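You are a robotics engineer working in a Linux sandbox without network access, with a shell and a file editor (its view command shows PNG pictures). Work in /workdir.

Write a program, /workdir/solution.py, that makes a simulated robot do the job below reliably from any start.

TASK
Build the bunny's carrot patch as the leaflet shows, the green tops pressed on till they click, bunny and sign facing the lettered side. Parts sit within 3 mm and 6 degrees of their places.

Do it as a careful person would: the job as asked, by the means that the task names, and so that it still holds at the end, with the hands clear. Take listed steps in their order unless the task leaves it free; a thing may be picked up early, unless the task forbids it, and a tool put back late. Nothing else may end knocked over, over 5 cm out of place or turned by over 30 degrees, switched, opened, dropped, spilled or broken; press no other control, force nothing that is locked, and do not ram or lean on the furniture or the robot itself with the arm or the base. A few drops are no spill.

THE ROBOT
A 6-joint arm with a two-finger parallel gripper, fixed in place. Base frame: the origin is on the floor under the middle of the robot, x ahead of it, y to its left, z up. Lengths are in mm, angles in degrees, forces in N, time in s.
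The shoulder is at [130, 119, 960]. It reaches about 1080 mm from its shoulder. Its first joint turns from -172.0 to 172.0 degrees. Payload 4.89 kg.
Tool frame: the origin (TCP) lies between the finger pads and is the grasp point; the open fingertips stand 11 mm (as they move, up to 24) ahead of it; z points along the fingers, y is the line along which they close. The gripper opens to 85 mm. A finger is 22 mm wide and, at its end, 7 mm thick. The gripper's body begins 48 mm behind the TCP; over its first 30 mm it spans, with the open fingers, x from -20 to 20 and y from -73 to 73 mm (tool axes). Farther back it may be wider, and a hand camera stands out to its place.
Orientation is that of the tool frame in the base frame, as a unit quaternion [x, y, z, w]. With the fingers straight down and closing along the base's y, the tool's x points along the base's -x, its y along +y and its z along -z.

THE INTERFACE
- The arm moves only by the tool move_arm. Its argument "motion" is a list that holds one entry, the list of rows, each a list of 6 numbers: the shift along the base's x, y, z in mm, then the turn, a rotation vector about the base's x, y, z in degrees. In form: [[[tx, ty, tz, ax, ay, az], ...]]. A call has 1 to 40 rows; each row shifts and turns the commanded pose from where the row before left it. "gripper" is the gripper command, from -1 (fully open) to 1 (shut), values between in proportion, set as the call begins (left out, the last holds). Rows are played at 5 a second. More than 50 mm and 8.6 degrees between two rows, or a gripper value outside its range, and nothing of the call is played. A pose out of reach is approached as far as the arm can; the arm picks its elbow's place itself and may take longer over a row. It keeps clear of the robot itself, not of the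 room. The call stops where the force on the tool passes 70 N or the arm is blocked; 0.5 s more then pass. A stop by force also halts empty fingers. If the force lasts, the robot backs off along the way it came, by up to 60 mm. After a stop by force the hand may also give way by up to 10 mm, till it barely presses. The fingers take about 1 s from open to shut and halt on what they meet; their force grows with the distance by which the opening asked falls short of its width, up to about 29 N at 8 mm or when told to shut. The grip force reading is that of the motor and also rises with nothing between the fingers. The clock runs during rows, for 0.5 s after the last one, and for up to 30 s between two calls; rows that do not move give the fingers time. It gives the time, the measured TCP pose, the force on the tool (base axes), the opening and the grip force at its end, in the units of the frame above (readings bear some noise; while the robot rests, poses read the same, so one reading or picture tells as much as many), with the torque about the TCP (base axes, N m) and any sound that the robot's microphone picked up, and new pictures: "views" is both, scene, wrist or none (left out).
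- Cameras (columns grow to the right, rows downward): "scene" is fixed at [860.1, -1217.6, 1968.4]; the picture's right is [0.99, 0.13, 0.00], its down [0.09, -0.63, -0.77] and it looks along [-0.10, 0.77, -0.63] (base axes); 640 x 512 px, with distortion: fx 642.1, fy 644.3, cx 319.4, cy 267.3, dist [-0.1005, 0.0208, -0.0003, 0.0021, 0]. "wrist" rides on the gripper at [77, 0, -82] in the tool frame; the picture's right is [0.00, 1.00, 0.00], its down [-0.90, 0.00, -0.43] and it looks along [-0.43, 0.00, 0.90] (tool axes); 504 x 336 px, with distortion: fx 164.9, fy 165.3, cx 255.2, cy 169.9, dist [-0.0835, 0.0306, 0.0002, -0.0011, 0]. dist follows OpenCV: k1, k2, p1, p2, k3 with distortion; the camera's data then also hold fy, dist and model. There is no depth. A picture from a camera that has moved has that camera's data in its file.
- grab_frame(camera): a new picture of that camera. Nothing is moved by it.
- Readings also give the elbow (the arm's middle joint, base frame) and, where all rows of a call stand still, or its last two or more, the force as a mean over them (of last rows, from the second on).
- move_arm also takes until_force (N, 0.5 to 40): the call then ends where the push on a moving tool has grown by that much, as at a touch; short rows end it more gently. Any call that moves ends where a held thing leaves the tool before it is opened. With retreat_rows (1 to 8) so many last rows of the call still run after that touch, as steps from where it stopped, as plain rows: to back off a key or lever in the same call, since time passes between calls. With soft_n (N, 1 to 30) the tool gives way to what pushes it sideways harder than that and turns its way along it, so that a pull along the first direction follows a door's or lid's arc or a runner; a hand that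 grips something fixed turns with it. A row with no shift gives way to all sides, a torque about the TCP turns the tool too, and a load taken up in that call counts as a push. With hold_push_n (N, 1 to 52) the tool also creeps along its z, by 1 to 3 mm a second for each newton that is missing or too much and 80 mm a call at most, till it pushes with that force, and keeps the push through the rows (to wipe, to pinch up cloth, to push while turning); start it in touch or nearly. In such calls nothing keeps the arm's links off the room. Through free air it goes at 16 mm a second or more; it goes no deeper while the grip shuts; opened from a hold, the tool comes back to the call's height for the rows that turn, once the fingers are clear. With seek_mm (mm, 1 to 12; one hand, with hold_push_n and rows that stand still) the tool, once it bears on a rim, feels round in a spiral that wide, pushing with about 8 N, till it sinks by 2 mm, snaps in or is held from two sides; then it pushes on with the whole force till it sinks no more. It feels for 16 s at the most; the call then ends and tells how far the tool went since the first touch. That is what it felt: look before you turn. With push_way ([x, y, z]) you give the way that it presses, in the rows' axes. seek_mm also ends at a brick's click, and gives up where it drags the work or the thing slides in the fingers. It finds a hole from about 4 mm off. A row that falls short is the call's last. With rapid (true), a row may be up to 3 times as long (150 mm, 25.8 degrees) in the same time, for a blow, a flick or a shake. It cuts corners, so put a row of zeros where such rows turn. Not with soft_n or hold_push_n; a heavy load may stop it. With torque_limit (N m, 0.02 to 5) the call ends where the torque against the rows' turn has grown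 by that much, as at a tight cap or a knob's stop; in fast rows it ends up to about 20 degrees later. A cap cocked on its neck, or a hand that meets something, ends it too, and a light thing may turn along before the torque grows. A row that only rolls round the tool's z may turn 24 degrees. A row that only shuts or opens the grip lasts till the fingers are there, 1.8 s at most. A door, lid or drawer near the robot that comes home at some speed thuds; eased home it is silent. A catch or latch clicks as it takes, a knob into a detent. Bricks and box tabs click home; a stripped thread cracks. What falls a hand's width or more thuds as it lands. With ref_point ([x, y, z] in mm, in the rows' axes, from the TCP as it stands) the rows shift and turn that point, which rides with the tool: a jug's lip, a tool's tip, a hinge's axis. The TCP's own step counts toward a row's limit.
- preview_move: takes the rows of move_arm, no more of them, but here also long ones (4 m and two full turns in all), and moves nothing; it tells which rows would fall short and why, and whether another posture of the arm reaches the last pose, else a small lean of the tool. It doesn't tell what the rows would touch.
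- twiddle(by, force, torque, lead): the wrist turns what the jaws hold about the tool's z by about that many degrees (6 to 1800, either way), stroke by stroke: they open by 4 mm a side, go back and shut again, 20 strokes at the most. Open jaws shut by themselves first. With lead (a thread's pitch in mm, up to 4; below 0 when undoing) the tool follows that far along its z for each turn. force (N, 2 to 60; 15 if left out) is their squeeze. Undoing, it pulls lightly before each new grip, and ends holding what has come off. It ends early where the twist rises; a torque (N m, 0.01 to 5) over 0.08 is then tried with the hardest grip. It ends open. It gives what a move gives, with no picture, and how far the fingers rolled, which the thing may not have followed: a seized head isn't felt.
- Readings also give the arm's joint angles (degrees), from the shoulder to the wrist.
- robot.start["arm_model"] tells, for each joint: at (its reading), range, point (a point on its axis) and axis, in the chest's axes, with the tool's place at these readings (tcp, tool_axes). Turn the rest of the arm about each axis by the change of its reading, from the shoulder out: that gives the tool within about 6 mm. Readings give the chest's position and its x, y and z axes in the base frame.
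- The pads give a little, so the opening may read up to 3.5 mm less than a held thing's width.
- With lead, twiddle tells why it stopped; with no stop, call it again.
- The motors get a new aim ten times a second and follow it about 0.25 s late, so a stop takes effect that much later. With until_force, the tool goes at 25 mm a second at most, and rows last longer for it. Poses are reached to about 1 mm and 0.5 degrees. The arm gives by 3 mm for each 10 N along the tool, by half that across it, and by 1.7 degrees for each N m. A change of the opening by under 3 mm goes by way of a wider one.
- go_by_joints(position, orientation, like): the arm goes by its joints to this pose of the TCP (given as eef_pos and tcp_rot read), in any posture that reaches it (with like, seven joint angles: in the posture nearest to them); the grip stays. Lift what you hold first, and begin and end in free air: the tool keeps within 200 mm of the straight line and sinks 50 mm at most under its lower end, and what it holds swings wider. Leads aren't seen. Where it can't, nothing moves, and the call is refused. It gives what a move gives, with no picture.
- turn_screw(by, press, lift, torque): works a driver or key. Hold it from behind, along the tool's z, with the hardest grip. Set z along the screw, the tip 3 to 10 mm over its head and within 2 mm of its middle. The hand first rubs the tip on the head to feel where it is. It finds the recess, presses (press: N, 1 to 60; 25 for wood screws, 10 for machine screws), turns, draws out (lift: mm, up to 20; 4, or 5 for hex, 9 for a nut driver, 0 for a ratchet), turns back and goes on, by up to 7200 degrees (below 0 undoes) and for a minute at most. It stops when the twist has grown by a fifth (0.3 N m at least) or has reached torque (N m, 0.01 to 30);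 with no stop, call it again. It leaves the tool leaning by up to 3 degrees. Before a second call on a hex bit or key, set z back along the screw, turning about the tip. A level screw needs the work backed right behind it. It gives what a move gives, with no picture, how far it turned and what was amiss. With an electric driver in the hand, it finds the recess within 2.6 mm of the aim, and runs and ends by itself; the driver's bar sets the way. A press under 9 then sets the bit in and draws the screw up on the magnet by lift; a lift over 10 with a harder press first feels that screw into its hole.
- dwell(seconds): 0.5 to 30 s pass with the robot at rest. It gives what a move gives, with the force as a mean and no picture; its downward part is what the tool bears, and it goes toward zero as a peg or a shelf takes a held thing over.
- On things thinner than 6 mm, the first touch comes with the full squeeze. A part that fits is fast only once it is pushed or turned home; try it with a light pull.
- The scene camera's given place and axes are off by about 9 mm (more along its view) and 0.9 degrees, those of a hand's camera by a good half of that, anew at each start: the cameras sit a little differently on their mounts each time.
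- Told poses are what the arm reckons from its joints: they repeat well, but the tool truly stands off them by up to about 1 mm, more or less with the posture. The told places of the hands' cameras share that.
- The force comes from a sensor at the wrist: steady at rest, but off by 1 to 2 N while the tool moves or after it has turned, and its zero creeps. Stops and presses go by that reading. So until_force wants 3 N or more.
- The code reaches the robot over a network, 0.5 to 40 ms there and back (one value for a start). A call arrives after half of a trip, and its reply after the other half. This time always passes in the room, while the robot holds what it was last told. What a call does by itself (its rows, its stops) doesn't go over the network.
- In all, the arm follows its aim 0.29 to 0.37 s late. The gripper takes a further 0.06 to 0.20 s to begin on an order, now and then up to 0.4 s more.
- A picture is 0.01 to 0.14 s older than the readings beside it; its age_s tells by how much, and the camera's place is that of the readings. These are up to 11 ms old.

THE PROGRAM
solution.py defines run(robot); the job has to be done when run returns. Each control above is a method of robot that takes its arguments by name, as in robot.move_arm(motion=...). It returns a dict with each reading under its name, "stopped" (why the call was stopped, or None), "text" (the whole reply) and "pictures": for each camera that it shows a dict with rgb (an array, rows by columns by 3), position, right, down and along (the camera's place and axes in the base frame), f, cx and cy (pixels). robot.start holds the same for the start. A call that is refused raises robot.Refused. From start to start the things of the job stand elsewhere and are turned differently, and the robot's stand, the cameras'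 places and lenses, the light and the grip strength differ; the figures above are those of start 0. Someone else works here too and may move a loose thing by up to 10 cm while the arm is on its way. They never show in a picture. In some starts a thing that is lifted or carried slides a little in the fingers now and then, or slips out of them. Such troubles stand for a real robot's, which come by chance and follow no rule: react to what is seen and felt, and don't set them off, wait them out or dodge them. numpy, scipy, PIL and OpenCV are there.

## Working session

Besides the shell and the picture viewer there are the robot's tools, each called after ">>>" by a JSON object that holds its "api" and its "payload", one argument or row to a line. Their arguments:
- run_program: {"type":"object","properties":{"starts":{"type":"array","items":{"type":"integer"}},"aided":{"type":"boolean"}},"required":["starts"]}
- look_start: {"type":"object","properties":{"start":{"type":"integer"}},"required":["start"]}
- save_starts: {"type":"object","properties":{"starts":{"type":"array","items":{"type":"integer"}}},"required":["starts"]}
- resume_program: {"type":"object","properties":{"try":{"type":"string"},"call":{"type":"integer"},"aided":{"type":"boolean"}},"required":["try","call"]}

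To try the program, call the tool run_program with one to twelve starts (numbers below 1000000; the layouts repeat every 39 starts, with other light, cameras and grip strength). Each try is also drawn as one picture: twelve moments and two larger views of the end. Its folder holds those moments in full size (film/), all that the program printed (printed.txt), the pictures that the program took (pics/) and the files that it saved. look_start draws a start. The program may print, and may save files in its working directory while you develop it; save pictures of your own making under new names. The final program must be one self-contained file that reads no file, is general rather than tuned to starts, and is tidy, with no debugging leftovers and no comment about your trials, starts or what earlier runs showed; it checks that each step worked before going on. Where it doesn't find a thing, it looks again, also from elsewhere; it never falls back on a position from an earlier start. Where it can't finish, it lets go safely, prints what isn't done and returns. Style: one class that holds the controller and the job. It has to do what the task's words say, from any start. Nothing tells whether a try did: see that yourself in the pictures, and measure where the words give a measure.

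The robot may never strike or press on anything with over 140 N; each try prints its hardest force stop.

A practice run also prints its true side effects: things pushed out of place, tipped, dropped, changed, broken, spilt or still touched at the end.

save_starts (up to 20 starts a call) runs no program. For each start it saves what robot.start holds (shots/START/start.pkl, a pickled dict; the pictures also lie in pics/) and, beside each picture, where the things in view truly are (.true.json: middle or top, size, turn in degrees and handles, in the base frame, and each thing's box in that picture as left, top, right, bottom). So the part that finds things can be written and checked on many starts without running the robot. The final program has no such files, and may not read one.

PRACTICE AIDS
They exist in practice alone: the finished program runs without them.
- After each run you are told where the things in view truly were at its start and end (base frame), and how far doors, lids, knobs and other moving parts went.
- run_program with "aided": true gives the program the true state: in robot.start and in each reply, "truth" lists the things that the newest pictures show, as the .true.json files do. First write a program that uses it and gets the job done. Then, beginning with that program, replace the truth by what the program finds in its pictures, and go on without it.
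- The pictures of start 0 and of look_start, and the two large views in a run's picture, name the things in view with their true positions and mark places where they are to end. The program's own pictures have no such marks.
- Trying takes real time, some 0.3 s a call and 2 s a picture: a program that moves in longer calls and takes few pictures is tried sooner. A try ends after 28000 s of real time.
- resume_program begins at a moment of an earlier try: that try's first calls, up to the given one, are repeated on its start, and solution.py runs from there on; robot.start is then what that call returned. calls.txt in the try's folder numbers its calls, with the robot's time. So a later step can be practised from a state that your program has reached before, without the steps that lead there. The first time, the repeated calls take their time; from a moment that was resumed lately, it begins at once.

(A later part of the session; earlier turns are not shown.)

View /workdir/tmp/a.png

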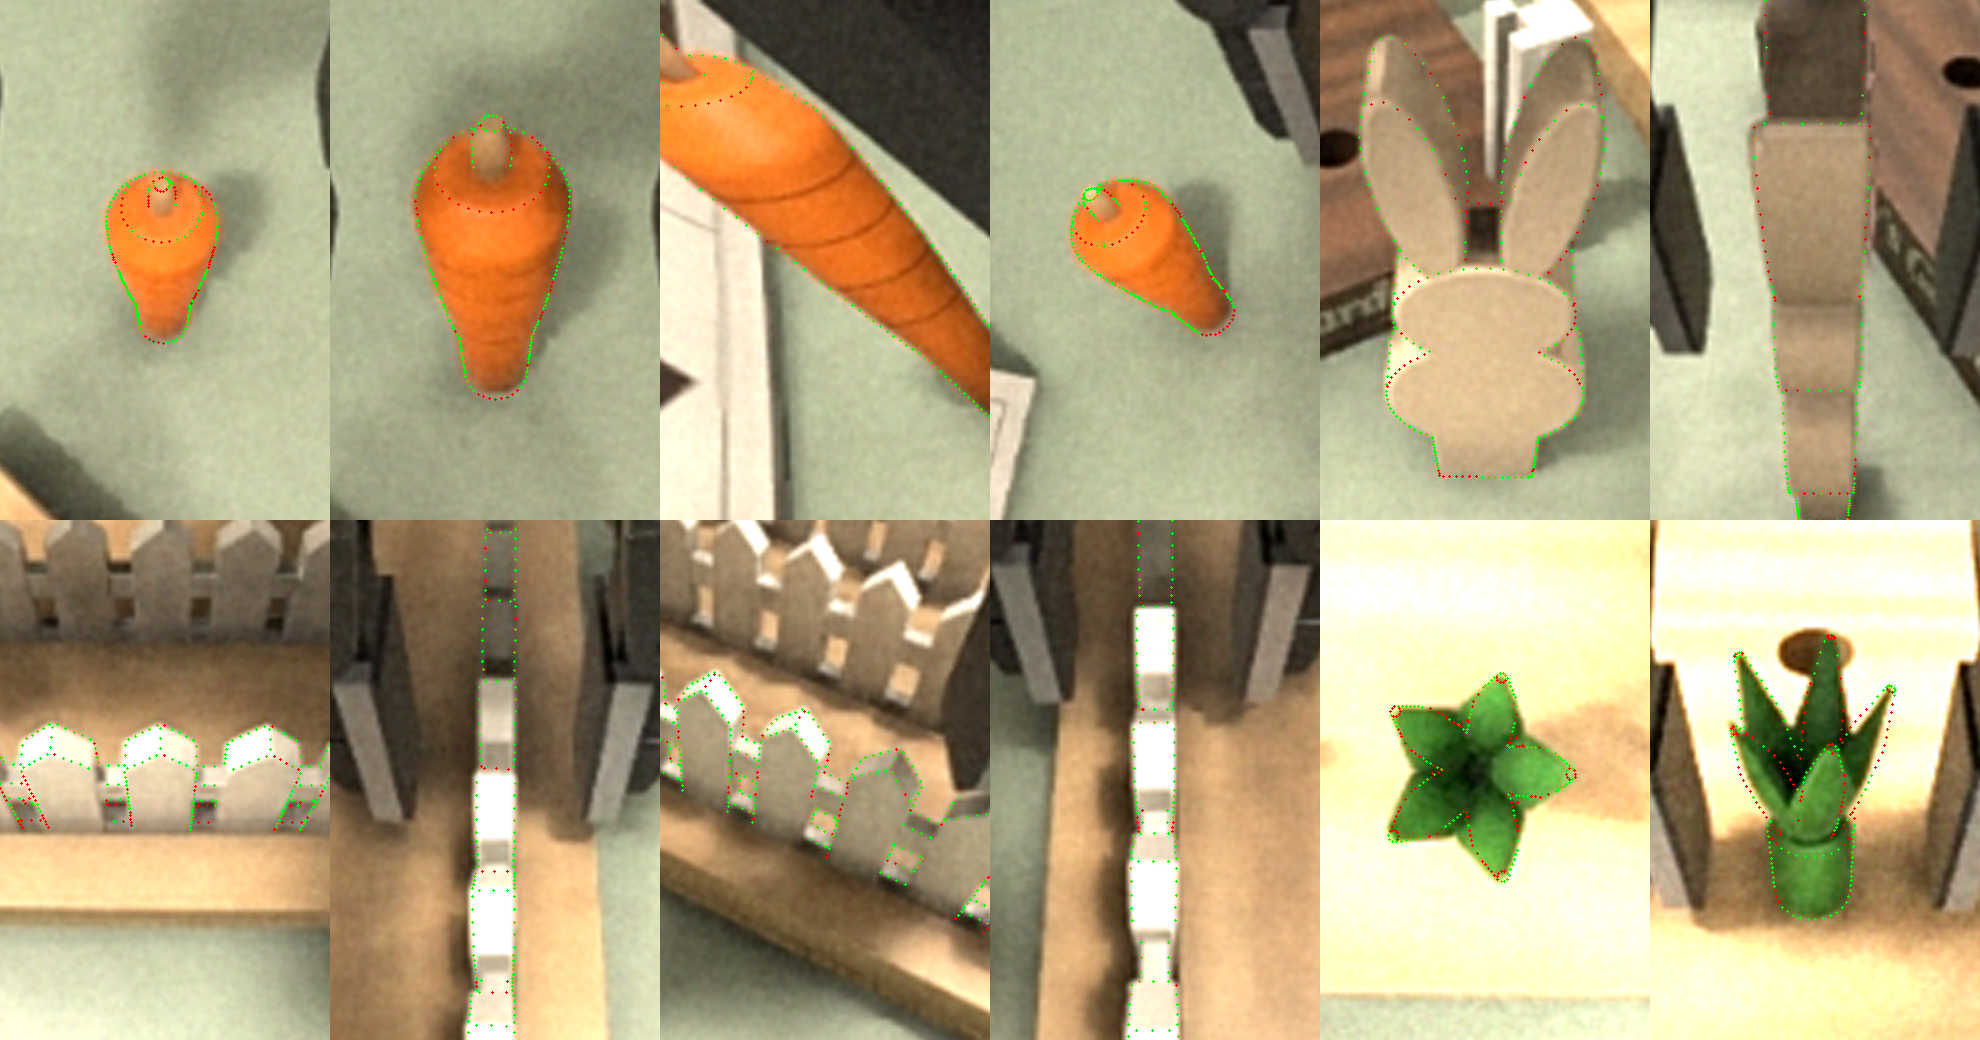

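```bash
cd /workdir; ls; ls src tmp; wc -l src/*.py
```

```text
pics
runs
shots
solution.py
src
start0
tmp
src:
00_head.py
05_init.py
10_geom.py
20_shapes.py
30_fit.py

tmp:
a.png
b.png
base.py
built.py
cal6.npy
cam.py
dev.py
m0.png
m1.png
m2.png
mont.py
mount18.npy
mount2.npy
mount5.npy
t1.py
t2.py
t3.py
t4.py
t5.py
t6.py
t7.py
t8.py
truth.py
   25 src/00_head.py
   16 src/05_init.py
  120 src/10_geom.py
   63 src/20_shapes.py
  211 src/30_fit.py
  435 total
```

```bash
cd /workdir; cat src/00_head.py src/05_init.py src/10_geom.py src/20_shapes.py
```

```text
"""Builds the bunny's carrot patch in the order of the leaflet.

Lengths are in mm and angles in degrees. Each part has its origin in the middle of its foot, z up,
x along its width and its front towards -y. Poses are 4 x 4 matrices.
"""
from types import SimpleNamespace as Record

import cv2
import numpy as np
from scipy.spatial import ConvexHull
from scipy.spatial.transform import Rotation

TABLE = 740.0
BED_TOP, POST_TOP, RACK_TOP, TRAY_TOP = 30.0, 86.0, 20.0, 24.0
CARROT_HOLES = ((-50.0, -24.0), (0.0, -24.0), (50.0, -24.0))
SIGN_HOLE, BUNNY_HOLE = (-42.0, 26.0), (42.0, 26.0)
RACK_SLOTS = ((-75.0, 122), (-25.0, 122), (25.0, 190), (75.0, 190))
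TRAY_PEGS = ((-62.0, -70.0), (0.0, -70.0), (62.0, -70.0))
TRAY_SIGN = (-45.0, 70.0)
LIGHT, DARK, PLAIN = (1, 1, 1), (-1, -1, -1), (0, 0, 0)


class CarrotPatch:
    """The controller and the job."""

    def __init__(self, robot):
        self.robot = robot
        self.reply = robot.start
        self.random = np.random.default_rng(0)
        self.finger_cache = {}
        self.shapes = self.build_shapes()
        self.things = []
        tool, eye = np.eye(4), np.eye(4)
        data = robot.start['pictures']['wrist']
        tool[:3, :3] = Rotation.from_matrix(np.array(robot.start['arm_model']['tool_axes']).T).as_matrix()
        tool[:3, 3] = robot.start['eef_pos']
        eye[:3, :3] = Rotation.from_matrix(np.array([data['right'], data['down'], data['along']]).T).as_matrix()
        eye[:3, 3] = data['position']
        self.told_mount = np.linalg.inv(tool) @ eye
        self.mount = self.told_mount.copy()

    # ------------------------------------------------------------------ poses and solids

    @staticmethod
    def pose(x=0.0, y=0.0, z=0.0, yaw=0.0):
        c, s = np.cos(np.radians(yaw)), np.sin(np.radians(yaw))
        return np.array([[c, -s, 0, x], [s, c, 0, y], [0, 0, 1, z], [0, 0, 0, 1.0]])

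    @staticmethod
    def twist(shift=(0, 0, 0), turn=(0, 0, 0)):
        T = np.eye(4)
        T[:3, :3] = Rotation.from_rotvec(np.array(turn, float), degrees=True).as_matrix()
        T[:3, 3] = shift
        return T

    @staticmethod
    def untwist(T):
        return np.r_[T[:3, 3], Rotation.from_matrix(T[:3, :3]).as_rotvec(degrees=True)]

    @staticmethod
    def apply(T, points):
        return np.asarray(points, float) @ T[:3, :3].T + T[:3, 3]

    @staticmethod
    def yaw_of(T):
        return float(np.degrees(np.arctan2(T[1, 0], T[0, 0])))

    @staticmethod
    def tilt_of(T):
        return float(np.degrees(np.arccos(min(1.0, abs(T[2, 2]))))) if T[2, 2] > 0 else 90.0

    @staticmethod
    def wrap(angle):
        return (angle + 180.0) % 360.0 - 180.0

    @staticmethod
    def box(x0, x1, y0, y1, z0, z1):
        return np.array([[x, y, z] for x in (x0, x1) for y in (y0, y1) for z in (z0, z1)], float)

    @staticmethod
    def slab(outline, thickness):
        return np.array([[x, y, z] for x, z in outline for y in (-thickness / 2, thickness / 2)], float)

    @staticmethod
    def oval(x, z, rx, rz, lean=0.0, count=24):
        a, b = np.linspace(0, 2 * np.pi, count, endpoint=False), np.radians(lean)
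        u, v = rx * np.cos(a), rz * np.sin(a)
        return np.c_[x + u * np.cos(b) + v * np.sin(b), z - u * np.sin(b) + v * np.cos(b)]

    @staticmethod
    def lathe(profile, count=32):
        turns = np.linspace(0, 2 * np.pi, count, endpoint=False)
        return np.array([[r * np.cos(a), r * np.sin(a), z] for r, z in profile for a in turns])

    @staticmethod
    def solid(points):
        """A convex body: its corners, bounding planes and bounding sphere."""
        hull = ConvexHull(points)
        corners = hull.points[hull.vertices]
        middle = (corners.min(0) + corners.max(0)) / 2
        return Record(hull=hull, corners=corners, planes=np.unique(hull.equations.round(6), axis=0),
                      middle=middle, radius=np.linalg.norm(corners - middle, axis=1).max())

    def shape(self, bodies, marks=(), step=2.5, tint=PLAIN):
        """A union of convex bodies, with points along its edges and along flat marks on it.

        An edge row holds point, tangent, the normals of its two faces, and the colour direction in
        which the inner side differs from the outer one. A mark is (closed outline, normal, tint).
        """
        solids = [self.solid(points) for points in bodies]
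        rows = []

        def along(a, b, first, second, colour, is_mark):
            length = np.linalg.norm(b - a)
            count = max(1, int(round(length / step)))
            for part in (np.arange(count) + 0.5) / count:
                rows.append(np.r_[a + part * (b - a), (b - a) / length, first, second, colour,
                                  length / count / step, is_mark])

        for body in solids:
            hull = body.hull
            for face, corners in enumerate(hull.simplices):
                for k, other in enumerate(hull.neighbors[face]):
                    first, second = hull.equations[face, :3], hull.equations[other, :3]
                    if other > face and first @ second < 0.99999:
                        along(*hull.points[np.delete(corners, k)], first, second, tint, 0)
        edges = np.array(rows)
        first, second = edges[:, 6:9], edges[:, 9:12]
        buried = np.zeros(len(edges), bool)
        for a, b in ((first, second), (second, first)):
            probe = edges[:, :3] + 0.2 * a - 0.05 * b
            for body in solids:
                buried |= (probe @ body.planes[:, :3].T + body.planes[:, 3]).max(1) < 0
        rows = list(edges[~buried])
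        for outline, normal, colour in marks:
            outline, normal = np.array(outline, float), np.array(normal, float)
            for a, b in zip(outline, np.roll(outline, -1, 0)):
                out = np.cross(b - a, normal)
                out *= np.sign(out @ (a - outline.mean(0))) / np.linalg.norm(out)
                along(a, b, normal, out, colour, 1)
        corners = np.vstack([body.corners for body in solids])
        return Record(solids=solids, edges=np.array(rows), low=corners.min(0), high=corners.max(0))

    def hidden(self, eye, points, solids):
        """Which of the points are screened from the eye by these solids (all in one frame)."""
        rays = points - eye
        lengths = np.linalg.norm(rays, axis=1)
        rays = rays / lengths[:, None]
        result = np.zeros(len(points), bool)
        for body in solids:
            to = body.middle - eye
            near = np.flatnonzero(~result & (to @ to - np.clip(rays @ to, 0, None) ** 2 < body.radius ** 2))
            if len(near):
                rate = rays[near] @ body.planes[:, :3].T
                gap = -(body.planes[:, :3] @ eye + body.planes[:, 3] + 0.03)
                reach = gap / np.where(np.abs(rate) < 1e-9, 1e-9, rate)
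                enter = np.where(rate < -1e-9, reach, 0.0).max(1)
                leave = np.minimum(np.where(rate > -1e-9, reach, 1e9).min(1), lengths[near] - 0.05)
                result[near] = enter < leave
        return result

    # ------------------------------------------------------------------ the kit and the hand

    def build_shapes(self):
        def ring(x, y, z, radius):
            return [(u, v, z) for u, v in self.oval(x, y, radius, radius, count=20)], (0, 0, 1), DARK

        def frame(x, y, z, length, width):
            corners = ((-1, -1), (1, -1), (1, 1), (-1, 1))
            return [(x + a * length / 2, y + b * width / 2, z) for a, b in corners], (0, 0, 1), DARK

        bodies = [self.box(-113, 113, -79, 79, 0, BED_TOP)]
        for a in (-1, 1):
            for b in (-1, 1):
                for x0, x1, y0, y1 in ((96.1, 109.8, 62.1, 75.8), (90.1, 96.1, 69.8, 75.8),
                                       (103.8, 109.8, 56.1, 62.1), (90.1, 96.1, 56.1, 62.1)):
                    bodies.append(self.box(a * x0, a * x1, b * y0, b * y1, BED_TOP, POST_TOP))
        marks = [ring(x, y, BED_TOP, 9.4) for x, y in CARROT_HOLES]
        marks += [frame(*SIGN_HOLE, BED_TOP, 15.6, 9.6), frame(*BUNNY_HOLE, BED_TOP, 29.6, 15.6)]
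        shapes = {'bed': self.shape(bodies, marks)}
        marks = [frame(0, y, RACK_TOP, length + 2, 7.6) for y, length in RACK_SLOTS]
        shapes['rack'] = self.shape([self.box(-107.5, 107.5, -95, 95, 0, RACK_TOP)], marks[:0], 4)
        marks = [ring(x, 0, TRAY_TOP, 9.4) for x, _ in TRAY_PEGS] + [frame(45, 70, TRAY_TOP, 29.6, 15.6)]
        shapes['tray'] = self.shape([self.box(-95, 95, -105, 105, 0, TRAY_TOP)], marks, 3)
        for kind, length, count in (('long fence', 190, 10), ('short fence', 122, 7)):
            bodies = [self.box(6 - length / 2, length / 2 - 6, -2.2, 2.2, z, z + 8) for z in (9, 30)]
            for x in np.linspace(-0.5, 0.5, count) * (length - 13):
                picket = ((-6.5, 0), (6.5, 0), (6.5, 45), (0, 52), (-6.5, 45))
                bodies.append(self.slab([(x + u, z) for u, z in picket], 6))
            shapes[kind] = self.shape(bodies, step=2)
        shapes['sign'] = self.shape([self.box(-7, 7, -4, 4, 0, 101), self.box(-29, 29, -4, 4, 100, 130)], step=2)
        bodies = [self.box(-14, 14, -7, 7, 0, 40), self.slab(self.oval(0, 50, 23, 24), 14),
                  self.slab(self.oval(0, 83, 17, 15.5), 14)]
        bodies += [self.slab(self.oval(10 * side, 113, 6, 18, 8 * side), 14) for side in (-1, 1)]
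        shapes['bunny'] = self.shape(bodies, step=2)
        bodies = [self.lathe(((7.5, 0), (8.5, 22))),
                  self.lathe(((8.5, 22), (11.3, 40), (13.5, 60), (12, 68), (9, 72))),
                  self.lathe(((3, 71), (3, 80), (2, 82)), 16)]
        shapes['carrot'] = self.shape(bodies, step=1.5)
        bodies = [self.lathe(((7.5, 0), (7.5, 20))), self.lathe(((6, 19), (11, 44)), 16)]
        shapes['top'] = self.shape(bodies, step=1.5)
        return shapes

    @staticmethod
    def finger_tip(width):
        """How far the fingertips stand ahead of the TCP at this opening."""
        return 24 - 57 + np.sqrt(57 ** 2 - (width / 2 - 5.5) ** 2)

    def finger_solids(self, width):
        """The fingers, their links and the palm as the hand camera sees them, in the tool frame."""
        width = round(width)
        if width not in self.finger_cache:
            y, tip = width / 2, self.finger_tip(width)
            parts = ((11.5, ((y, tip), (y + 8, tip), (y + 15, tip - 12), (y + 15, tip - 38), (y, tip - 38))),
                     (19.5, ((y + 1, tip - 43), (y + 8, tip - 37), (y + 16, tip - 43), (22, -85), (6, -85))),
                     (14, ((y + 8, tip - 40), (y + 24, tip - 48), (y + 31, tip - 55), (73, -85), (60, -100),
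                           (20, -85))))
            bodies = [self.box(-19, 19, -20, 20, -80, -68), self.lathe(((38, -140), (38, -75)), 12)]
            for side in (-1, 1):
                for half, outline in parts:
                    bodies.append([(x, side * u, z) for u, z in outline for x in (-half, half)])
            self.finger_cache[width] = [self.solid(np.array(body, float)) for body in bodies]
        return self.finger_cache[width]
```

```bash
cd /workdir; cat src/30_fit.py; cat tmp/dev.py tmp/truth.py tmp/base.py; cat tmp/t8.py
```

```text
    # ------------------------------------------------------------------ pictures

    def make_view(self, reply, camera='wrist'):
        """A picture with its lens, the pose of the tool or camera, and its colour gradients."""
        data = reply['pictures'][camera]
        told = np.eye(4)
        u, _, v = np.linalg.svd(np.array([data['right'], data['down'], data['along']], float).T)
        told[:3, :3], told[:3, 3] = u @ v, data['position']
        rgb = np.asarray(data['rgb'], np.float32)[..., :3]
        view = Record(rgb=rgb, told=told, on_hand=camera == 'wrist', width=reply['width'], held=None,
                      focal=np.array([data['f'], data.get('fy', data['f'])]),
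                      centre=np.array([data['cx'], data['cy']]), dist=np.array(data.get('dist', np.zeros(5)), float))
        view.tool = told @ np.linalg.inv(self.told_mount) if view.on_hand else None
        view.linear = cv2.GaussianBlur((rgb / 255) ** 2, (0, 0), 0.6)
        view.log = np.log(cv2.GaussianBlur(rgb, (0, 0), 0.8) + 12)
        return view

    def eye(self, view):
        return view.tool @ self.mount if view.on_hand else view.told

    def project(self, view, points):
        """Pixels of points in the base frame; what the lens can't see lands far outside."""
        eye = self.eye(view)
        q = (points - eye[:3, 3]) @ eye[:3, :3]
        depth = np.maximum(q[..., 2], 1e-3)
        x, y = np.clip(q[..., 0] / depth, -4, 4), np.clip(q[..., 1] / depth, -4, 4)
        k1, k2, p1, p2, k3 = view.dist
        r = x * x + y * y
        gain = 1 + r * (k1 + r * (k2 + r * k3))
        uv = np.stack([x * gain + 2 * p1 * x * y + p2 * (r + 2 * x * x),
                       y * gain + p1 * (r + 2 * y * y) + 2 * p2 * x * y], -1) * view.focal + view.centre
        limit = 1.5 * np.sum((np.array(view.rgb.shape[1::-1]) / 2 / view.focal) ** 2)
        uv[(q[..., 2] < 5) | (r > limit)] = -1000.0
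        return uv

    @staticmethod
    def sample(image, uv, method=cv2.INTER_LINEAR):
        flat = np.asarray(uv, np.float32).reshape(-1, 2)
        count = len(flat)
        grid = np.zeros((count // 1024 + 1, 1024, 2), np.float32)
        grid.reshape(-1, 2)[:count] = flat
        values = cv2.remap(image, grid, None, method, borderMode=cv2.BORDER_REPLICATE)
        return values.reshape((-1,) + image.shape[2:])[:count].reshape(np.shape(uv)[:-1] + image.shape[2:])

    @staticmethod
    def inside(view, uv, margin=3):
        rows, columns = view.rgb.shape[:2]
        return (uv[..., 0] > margin) & (uv[..., 0] < columns - 1 - margin) & \
            (uv[..., 1] > margin) & (uv[..., 1] < rows - 1 - margin)

    def pose_in(self, view, thing):
        return view.tool @ thing.in_hand if thing.in_hand is not None else thing.pose

    def in_sight(self, view, points, skip=None):
        """Which points lie in the picture, screened neither by the hand nor by a known thing."""
        seen = self.inside(view, self.project(view, points))
        eye = self.eye(view)[:3, 3]
        screens = [(self.pose_in(view, thing), self.shapes[thing.kind].solids) for thing in self.things
                   if thing is not skip and (view.on_hand or thing.in_hand is None)]
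        if view.on_hand:
            screens.append((view.tool, self.finger_solids(view.width)))
        for pose, solids in screens:
            if seen.any():
                back = np.linalg.inv(pose)
                seen[seen] = ~self.hidden(self.apply(back, eye), self.apply(back, points[seen]), solids)
        return seen

    def visible_edges(self, view, thing):
        """The thing's edge rows that show in the picture, with the outward side in columns 9 to 11."""
        shape, pose = self.shapes[thing.kind], self.pose_in(view, thing)
        eye = self.apply(np.linalg.inv(pose), self.eye(view)[:3, 3])
        edges = shape.edges
        sight = eye - edges[:, :3]
        sight /= np.linalg.norm(sight, axis=1)[:, None]
        first, second = np.sum(edges[:, 6:9] * sight, 1), np.sum(edges[:, 9:12] * sight, 1)
        mark = edges[:, 16] > 0
        outline = ~mark & (first * second < 0)
        sharp = np.sum(edges[:, 6:9] * edges[:, 9:12], 1) < 0.6
        crease = ~mark & sharp & (np.minimum(first, second) > 0.15)
        end_on = np.abs(np.sum(edges[:, 3:6] * sight, 1)) > 0.97
        keep = (outline | crease | (mark & (first > 0.2))) & ~end_on
        edges, crease, mark = edges[keep], crease[keep], mark[keep]
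        edges[~mark, 9:12] += edges[~mark, 6:9]
        edges[crease, 12:15] = 0
        edges[crease, 15] *= 0.5
        edges = edges[~self.hidden(eye, edges[:, :3], shape.solids)]
        return edges[self.in_sight(view, self.apply(pose, edges[:, :3]), thing)]

    def edge_geometry(self, view, thing, edges):
        """For edge rows: points, pixels, outward normals, pixel motion per mm, and weights."""
        pose = self.pose_in(view, thing)
        points = self.apply(pose, edges[:, :3])
        uv = self.project(view, points)
        rate = np.stack([self.project(view, points + 0.1 * axis) - uv for axis in np.eye(3)], -1) / 0.1
        tangent = np.einsum('nij,nj->ni', rate, edges[:, 3:6] @ pose[:3, :3].T)
        size = np.linalg.norm(tangent, axis=1) + 1e-9
        normal = np.c_[tangent[:, 1], -tangent[:, 0]] / size[:, None]
        outward = np.einsum('nij,nj->ni', rate, edges[:, 9:12] @ pose[:3, :3].T)
        normal *= np.where(np.sum(normal * outward, 1) < 0, -1, 1)[:, None]
        return points, uv, normal, rate, edges[:, 15] * np.minimum(size, 1.5)

    @staticmethod
    def edge_strength(step, tint):
        """From 0 to 1: how much a step of log colour, inner less outer, looks like this edge."""
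        size = np.linalg.norm(step, axis=-1)
        agree = np.sum(step * tint, -1) >= 0
        return size ** 2 / (size ** 2 + 0.12 ** 2) * np.where(agree, 1.0, 0.1)

    def find_edges(self, view, uv, normal, tint, reach):
        """Along each normal: the offset in pixels of the likeliest edge, and its strength."""
        offsets = np.arange(-np.ceil(reach) - 1.5, np.ceil(reach) + 1.6, 0.5)
        line = uv[:, None] + offsets[None, :, None] * normal[:, None]
        side = 0.7 * np.c_[-normal[:, 1], normal[:, 0]][:, None]
        profile = (self.sample(view.linear, line + side, cv2.INTER_CUBIC) +
                   self.sample(view.linear, line - side, cv2.INTER_CUBIC)).clip(0) / 2
        size = np.linalg.norm(profile[:, :-2] - profile[:, 2:], axis=2)
        log = np.log(255 * np.sqrt(profile) + 12)
        step = 2 * (log[:, 1:-3] - log[:, 3:-1])
        strength, contrast = self.edge_strength(step, tint[:, None]), np.linalg.norm(step, axis=2)
        before, here, after = size[:, :-2], size[:, 1:-1], size[:, 2:]
        peak = (here >= before) & (here > after)
        where = offsets[2:-2] + 0.25 * (before - after) / np.minimum(before - 2 * here + after, -1e-9) * peak
        merit = peak * strength * np.sqrt(contrast)
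        best = np.argmax(merit * np.exp(-0.5 * (where / (0.6 * reach)) ** 2), 1)
        index = np.arange(len(uv))
        return where[index, best], (peak * strength)[index, best]

    @staticmethod
    def twist_rate(points, frame):
        """How points move per mm and degree of a shift and turn in a frame's own axes."""
        axes = frame[:3, :3].T
        turn = np.radians(np.cross(axes[None], (points - frame[:3, 3])[:, None]))
        return np.concatenate([np.broadcast_to(axes, turn.shape), turn], 1).transpose(0, 2, 1)

    def nudge(self, thing, change, pivot):
        """Moves the thing's estimate by a shift and turn about a frame that rides on it."""
        motion = pivot @ self.twist(change[:3], change[3:]) @ np.linalg.inv(pivot)
        if thing.in_hand is not None:
            thing.in_hand = thing.in_hand @ motion
        else:
            thing.pose = thing.pose @ motion

    def align(self, views, thing, spread, pivot=np.eye(4), tries=1500):
        """Coarse search round the estimate for the pose whose edges meet those of the pictures."""
        spread = np.array(spread, float)
        for scale in (1.0, 0.35):
            changes = self.random.uniform(-1, 1, (tries, 6)) * spread * scale
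            changes[0] = 0
            score = np.zeros(tries)
            for view in views:
                edges = self.visible_edges(view, thing)
                if not len(edges):
                    continue
                share = max(1, len(edges) * len(views) // 500)
                edges = edges[::share]
                points, uv, normal, rate, weight = self.edge_geometry(view, thing, edges)
                motion = rate @ self.twist_rate(points, self.pose_in(view, thing) @ pivot)
                moved = uv + np.einsum('nij,hj->hni', motion, changes)
                span = 1.0 + scale
                step = self.sample(view.log, moved - span * normal) - self.sample(view.log, moved + span * normal)
                score += share * self.edge_strength(step / span, edges[:, 12:15]) @ weight
            score *= 1 - 0.02 * np.sum((changes / np.maximum(spread, 1e-6)) ** 2, 1)
            self.nudge(thing, changes[np.argmax(score)], pivot)

    def refine(self, views, thing, spread, pivot=np.eye(4), mount_spread=None, reaches=(3, 2, 1.5, 1.2, 1.2)):
        """Least squares on edges for a thing's pose and, if asked, the hand camera's mount.

        The spreads are the expected errors of the estimates. Gives the share of the edges that were
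        met, the amount of edge in sight and the remaining uncertainty of the pose.
        """
        jitter = [0.3, 0.3, 0.3, 0.03, 0.03, 0.03] if len(views) > 1 and thing.in_hand is None else np.zeros(6)
        prior = np.r_[spread, np.zeros(6) if mount_spread is None else mount_spread, np.tile(jitter, len(views))]
        prior = 1 / np.maximum(prior, 1e-4) ** 2
        total, sighted = np.zeros(len(prior)), []
        met, amount, normal_matrix = 0.0, 0.0, np.diag(prior)
        for count, reach in enumerate(reaches):
            if count in (0, 2):
                sighted = [self.visible_edges(view, thing) for view in views]
            rows, misses, weights, amount = [], [], [], 0.0
            for k, (view, edges) in enumerate(zip(views, sighted)):
                if not len(edges):
                    continue
                points, uv, normal, rate, weight = self.edge_geometry(view, thing, edges)
                across = np.einsum('ni,nij->nj', normal, rate)[:, None]
                row = np.zeros((len(uv), len(prior)))
                row[:, :6] = (across @ self.twist_rate(points, self.pose_in(view, thing) @ pivot))[:, 0]
                camera = -(across @ self.twist_rate(points, self.eye(view)))[:, 0]
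                row[:, 6:12] = camera * view.on_hand
                own = slice(12 + 6 * k, 18 + 6 * k)
                row[:, own] = camera
                uv = uv + (camera @ total[own])[:, None] * normal
                miss, strength = self.find_edges(view, uv, normal, edges[:, 12:15], reach)
                rows.append(row)
                misses.append(miss)
                weights.append(weight * strength)
                amount += weight.sum()
            if not rows:
                return Record(support=0.0, amount=0.0, error=np.array(spread, float))
            rows, misses, weights = np.vstack(rows), np.concatenate(misses), np.concatenate(weights)
            change = np.zeros(len(prior))
            for _ in range(6):
                trust = weights / (1 + ((misses - rows @ change) / (0.3 * reach)) ** 2) ** 2 / 0.6 ** 2
                normal_matrix = rows.T @ (rows * trust[:, None]) + np.diag(prior)
                change = np.linalg.solve(normal_matrix, rows.T @ (trust * misses) - prior * total)
            met = weights[np.abs(misses - rows @ change) < 0.7].sum()
            total += change
            self.nudge(thing, change[:6] * (np.array(spread) > 0), pivot)
            if mount_spread is not None:
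                self.mount = self.mount @ self.twist(change[6:9], change[9:12])
        return Record(support=met / amount, amount=amount, error=np.sqrt(np.diag(np.linalg.inv(normal_matrix)))[:6])

import sys,glob,pickle,types,numpy as np,cv2
sys.path.insert(0,'/workdir/tmp')
from truth import *
np.set_printoptions(precision=2,suppress=True,linewidth=170)
src=''.join(open(f).read() for f in sorted(glob.glob('/workdir/src/*.py')))
open('/workdir/tmp/built.py','w').write(src)
import built as M
from built import *
def make(s): return CarrotPatch(types.SimpleNamespace(start=start(s)))
def thing(kind,pose,in_hand=None): return Record(kind=kind,pose=pose,in_hand=in_hand)
def shots(run): return pickle.load(open(f'/workdir/runs/{run}/shots.pkl','rb'))
def overlay(j,view,things,k=3,gain=1.3,hand=False,crop=None):
    im=cv2.resize(np.clip(view.rgb[...,::-1]*gain,0,255).astype(np.uint8),None,fx=k,fy=k,interpolation=cv2.INTER_CUBIC)
    allp=[]
    if hand:
        for b in j.finger_solids(view.width):
            h=b.hull
            for f,c in enumerate(h.simplices):
                for q,o in enumerate(h.neighbors[f]):
                    if h.equations[f,:3]@h.equations[o,:3]<0.999:
                        a,c2=h.points[np.delete(c,q)]
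                        for u in j.project(view,j.apply(view.tool,np.linspace(a,c2,30))):
                            cv2.circle(im,(int((u[0]+.5)*k),int((u[1]+.5)*k)),0,(255,200,0),-1)
    for t in things:
        e=j.visible_edges(view,t)
        if not len(e): continue
        _,uv,n,_,_=j.edge_geometry(view,t,e); m,s=j.find_edges(view,uv,n,e[:,12:15],1.2); allp.append(uv)
        for u,a,b in zip(uv,m,s):
            cv2.circle(im,(int((u[0]+.5)*k),int((u[1]+.5)*k)),1 if k>2 else 0,(0,255,0) if abs(a)<.7 and b>.3 else (0,0,255),-1)
    if crop:
        c=(np.vstack(allp).min(0)+np.vstack(allp).max(0))/2*k if allp else np.array(im.shape[1::-1])/2
        x0=int(np.clip(c[0]-crop[0]/2,0,im.shape[1]-crop[0])); y0=int(np.clip(c[1]-crop[1]/2,0,im.shape[0]-crop[1]))
        im=im[y0:y0+crop[1],x0:x0+crop[0]]
    return cv2.rotate(im,cv2.ROTATE_180) if view.on_hand else im
def tile(ims,n,path='/workdir/tmp/a.png'):
    ims=list(ims)
    while len(ims)%n: ims.append(ims[0]*0)
    cv2.imwrite(path,np.vstack([np.hstack(ims[i:i+n]) for i in range(0,len(ims),n)]))
import json,pickle,numpy as np
def truth(s):
    t=json.load(open(f'/workdir/shots/{s}/pics/000_scene.true.json'))['things']+json.load(open(f'/workdir/shots/{s}/pics/000_wrist.true.json'))['things']
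    seen={}
    for x in t: seen.setdefault((x['name'],tuple(x['centre'])),x)
    return list(seen.values())
def start(s): return pickle.load(open(f'/workdir/shots/{s}/start.pkl','rb'))
import numpy as np, pickle, cv2
from scipy.spatial.transform import Rotation as Rot
class B:
    def __init__(s, robot):
        s.r=robot; s.last=robot.start; s.shots=[]; s.yaw=0
    @property
    def p(s): return np.array(s.last['eef_pos'],float)
    @property
    def R(s): return Rot.from_quat(s.last['tcp_rot'])
    def go(s,p,R=None,views=None,step=45,tag='',**kw):
        R=s.R if R is None else R
        d=np.array(p,float)-s.p; rv=(R*s.R.inv()).as_rotvec(degrees=True)
        n=int(max(1,np.ceil(np.linalg.norm(d)/step),np.ceil(np.linalg.norm(rv)/8)))
        rows=[[*map(float,d/n),*map(float,rv/n)]]*n
        while rows:
            k=dict(kw)
            if views and len(rows)<=38: k['views']=views
            s.last=s.r.move_arm(motion=[rows[:38]+[[0]*6]*2],**k); rows=rows[38:]
            if s.last['stopped']: break
        print('go',tag,np.round(p,1),s.last['eef_pos'],s.last['stopped'],s.last['wrist_force'],s.last['wrist_torque'],s.last['width'])
        if views: s.keep(s.last,tag)
        return s.last
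    def keep(s,o,tag=''):
        s.shots.append({**o,'tag':tag}); print('shot',len(s.shots)-1,tag)
        pickle.dump(s.shots,open('shots.pkl','wb'))
    def grip(s,w,views=None,tag=''):
        s.last=s.r.move_arm(motion=[[[0]*6]*6],gripper=1-2*w/85,**({'views':views} if views else {}))
        print('grip',w,s.last['width'],s.last['grip_force'],s.last['wrist_force'],s.last['eef_pos'])
        if views: s.keep(s.last,tag)
    def over(s,p,yaw,safe=950,pitch=0,views='wrist',tag='',**kw):
        if np.linalg.norm(s.p[:2]-np.array(p[:2]))>3 or abs(yaw-s.yaw)>1 or pitch:
            if s.p[2]<safe-3: s.go([s.p[0],s.p[1],safe])
            if abs(yaw-s.yaw)>150: s.go(s.p,down((yaw+s.yaw)/2))
            s.go([p[0],p[1],max(p[2],safe)],down(yaw,pitch))
        s.yaw=yaw
        s.go(p,down(yaw,pitch),views=views,tag=tag,**kw)
def down(yaw,pitch=0):
    return Rot.from_euler('z',yaw,degrees=True)*Rot.from_euler('y',-pitch,degrees=True)*Rot.from_quat([0,1,0,0])
def off(c,yaw,d,z): return [c[0]+d*np.cos(np.radians(yaw)),c[1]+d*np.sin(np.radians(yaw)),z]
from dev import *
from scipy.optimize import least_squares
from scipy.spatial import cKDTree
j=make(18); S=shots('006_start18'); j.mount=np.load('tmp/mount18.npy')
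V={i:j.make_view(S[i]) for i in range(43)}
bed=thing('bed',j.pose(503.56,-305.03,740,-87.03)); tray=thing('tray',j.pose(473.88,-569.02,740,-91.46)); rack=thing('rack',j.pose(456.18,-10.69,740,-119.49))
j.things=[bed,tray,rack]
for k in range(3): r=j.refine([V[i] for i in (0,1,2,3,4,15,16,17,19,20,24,25,26)],bed,[2,2,.01,.01,.01,1],mount_spread=[8,8,8,.6,.6,.6]); print(r.support,j.untwist(np.linalg.inv(j.told_mount)@j.mount))
np.save('tmp/mount18.npy',j.mount)
def fitshape(kind,build,p0,insts,sig=1.0,iters=4,reach=(2.5,2,1.5,1.2),fixz=True):
    p=np.array(p0,float); j.shapes[kind]=build(p)
    items=[]
    for c,idx in insts:
        t=thing(kind,j.pose(*c)); j.things=[bed,tray,rack,t]; vs=[V[i] for i in idx]
        j.align(vs,t,[1.5,1.5,0,0,0,0 if kind in('top','carrot') else 1]); items.append((t,vs))
    for it in range(iters):
        tg=[]
        for t,vs in items:
            j.things=[bed,tray,rack,t]
            r=j.refine(vs,t,[2,2,.01,.01,.01,.01 if kind in('top','carrot') else 1])
            for v in vs:
                tv=thing(kind,t.pose.copy()); j.things=[bed,tray,rack,tv]; j.refine([v],tv,[.2,.2,.1,.01,.01,.01])
                e=j.visible_edges(v,tv)
                if len(e)<5: continue
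                _,uv,n,_,w=j.edge_geometry(v,tv,e); m,s=j.find_edges(v,uv,n,e[:,12:15],reach[it]); k=s>.3
                tg.append((tv,v,(uv+m[:,None]*n)[k],n[k],np.sqrt(w*s)[k]))
        def res(q):
            j.shapes[kind]=build(q); out=[]; j.things=[]
            for tv,v,Q,N,w in tg:
                e=j.visible_edges(v,tv); _,uv,n,_,_=j.edge_geometry(v,tv,e)
                _,i=cKDTree(np.c_[uv,n*8]).query(np.c_[Q,N*8]); out.append(w*np.sum((Q-uv[i])*n[i],1))
            return np.concatenate(out)
        r0=res(p); J=np.array([(res(p+d*.15)-res(p-d*.15))/.3 for d in np.eye(len(p))]).T; J[abs(J)>6]=0
        x=np.zeros(len(p))
        for _ in range(8):
            w=1/(1+((r0+J@x)/(.3*reach[it]))**2)**2
            x=np.linalg.solve(J.T@(J*w[:,None])+np.eye(len(p))/sig**2*.36,-J.T@(w*r0)-(p-p0)/sig**2*.36)
        p+=x; j.shapes[kind]=build(p); print(kind,round(r.support,2),np.median(abs(r0)).round(3),p)
    return items,p
out=[]
def show(items,k,ids,gain=1.5):
    t,vs=items[k]; j.things=[bed,tray,rack,t]
    for i in ids: out.append(overlay(j,V[i],[t],4,gain,crop=(330,520)))
def carrot(p):
    return j.shape([j.lathe(((p[0],0),(p[1],22))),j.lathe(((p[1],22),(p[2],32),(p[3],42),(p[4],52),(p[5],p[6]),(p[7],67),(p[8],p[9]))),j.lathe(((p[10],71),(p[10],p[11]),(p[12],82)),16)],step=1.5)
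it,_=fitshape('carrot',carrot,[7.5,8.5,10.3,11.8,13,13.5,60,12.5,9,72,3,79.5,1.5],[((563,-733,740,0),[36,37]),((627.3,-190.3,740,0),[8,9,10,11,2]),((633.3,-529.3,740,0),[26,27,28,29])],iters=4); show(it,0,[36,37]); show(it,1,[9]); show(it,2,[27])
def bunny(p):
    b=[j.box(-p[0],p[0],-7,7,0,40),j.slab(j.oval(0,p[1],p[2],p[3]),14),j.slab(j.oval(0,p[4],p[5],p[6]),14)]
    return j.shape(b+[j.slab(j.oval(p[7]*s,p[8],p[9],p[10],p[11]*s),p[12]) for s in (-1,1)],step=2)
it,_=fitshape('bunny',bunny,[14,50,23,24,83,17,15.5,10,113,6,18,8,14],[((374.6,-366.1,740,67.4),[15,16,17,18,19,20])],sig=2); show(it,0,[18,20])
def fence(L,n):
    def f(p):
        b=[j.box(6-L/2,L/2-6,-p[0],p[0],z0,z1) for z0,z1 in ((p[1],p[2]),(p[3],p[4]))]
        for x in np.linspace(-.5,.5,n)*(L-2*p[5]): b.append(j.slab([(x+u,z) for u,z in ((-p[5],0),(p[5],0),(p[5],p[6]),(0,p[7]),(-p[5],p[6]))],2*p[8]))
        return j.shape(b,step=2)
    return f
it,_=fitshape('short fence',fence(122,7),[2.2,9,17,30,38,6.5,45,52,3],[((390.6,25.6,746,-119.5),[5,6,12,9])]); show(it,0,[6,12])
it,_=fitshape('long fence',fence(190,10),[2.2,9,17,30,38,6.5,45,52,3],[((522,-47.2,746,-119.5),[7,8,9])]); show(it,0,[7,9])
# leaf tips by triangulation
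def top(p):
    b=[j.lathe(((p[0],0),(p[0],p[1])))]
    for k in range(5):
        tip=p[8+3*k:11+3*k]; d=np.r_[tip[:2]/np.linalg.norm(tip[:2]),0]; base=d*p[2]+[0,0,p[3]]
        ax=tip-base; L=np.linalg.norm(ax); ax/=L; u=np.cross(ax,d); u/=np.linalg.norm(u); w=np.cross(ax,u)
        q=j.lathe(((p[4],0),(p[5],.35*L),(p[6],.7*L),(p[7],L)),10); b.append(base+q@np.array([u,w,ax]))
    return j.shape(b,step=1.5)
def ray(v,uv):
    K=np.array([[v.focal[0],0,v.centre[0]],[0,v.focal[1],v.centre[1]],[0,0,1]]); n=cv2.undistortPoints(np.array(uv,float).reshape(-1,1,2),K,v.dist).reshape(-1,2); e=j.eye(v); return e[:3,3],np.c_[n,np.ones(len(n))]@e[:3,:3].T
T=j.pose(404.26,-567.96,764,-91.46)
def to_px(i,pts):
    t=thing('top',T); j.things=[]; e=j.visible_edges(V[i],t); uv=j.edge_geometry(V[i],t,e)[1]; c=(uv.min(0)+uv.max(0))/2*4
    return (c-(np.array(pts)-[165,310]))/4-.5
a=to_px(31,[(183,208),(253,303),(185,410),(73,368),(80,243)]); b=to_px(32,[(186,155),(247,207),(196,277),(90,250),(97,175)])
o1,d1=ray(V[31],a); o2,d2=ray(V[32],b); tips=[]
for u,w in zip(d1,d2):
    s=np.linalg.lstsq(np.c_[u,-w],o2-o1,rcond=None)[0]; tips.append(j.apply(np.linalg.inv(T),(o1+s[0]*u+o2+s[1]*w)/2))
print(np.array(tips))
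it,p=fitshape('top',top,np.r_[7.5,20,3,18,2.5,3.8,2.6,.5,np.ravel(tips)],[((404.26,-567.96,764,-91.46),[30,31,32]),((405.9,-506,764,-91.46),[30,32,16,17,26]),((402.7,-630,764,-91.46),[30,31,32,26])],sig=1.5)
show(it,0,[31,32],2.5); tile(out,6)
```

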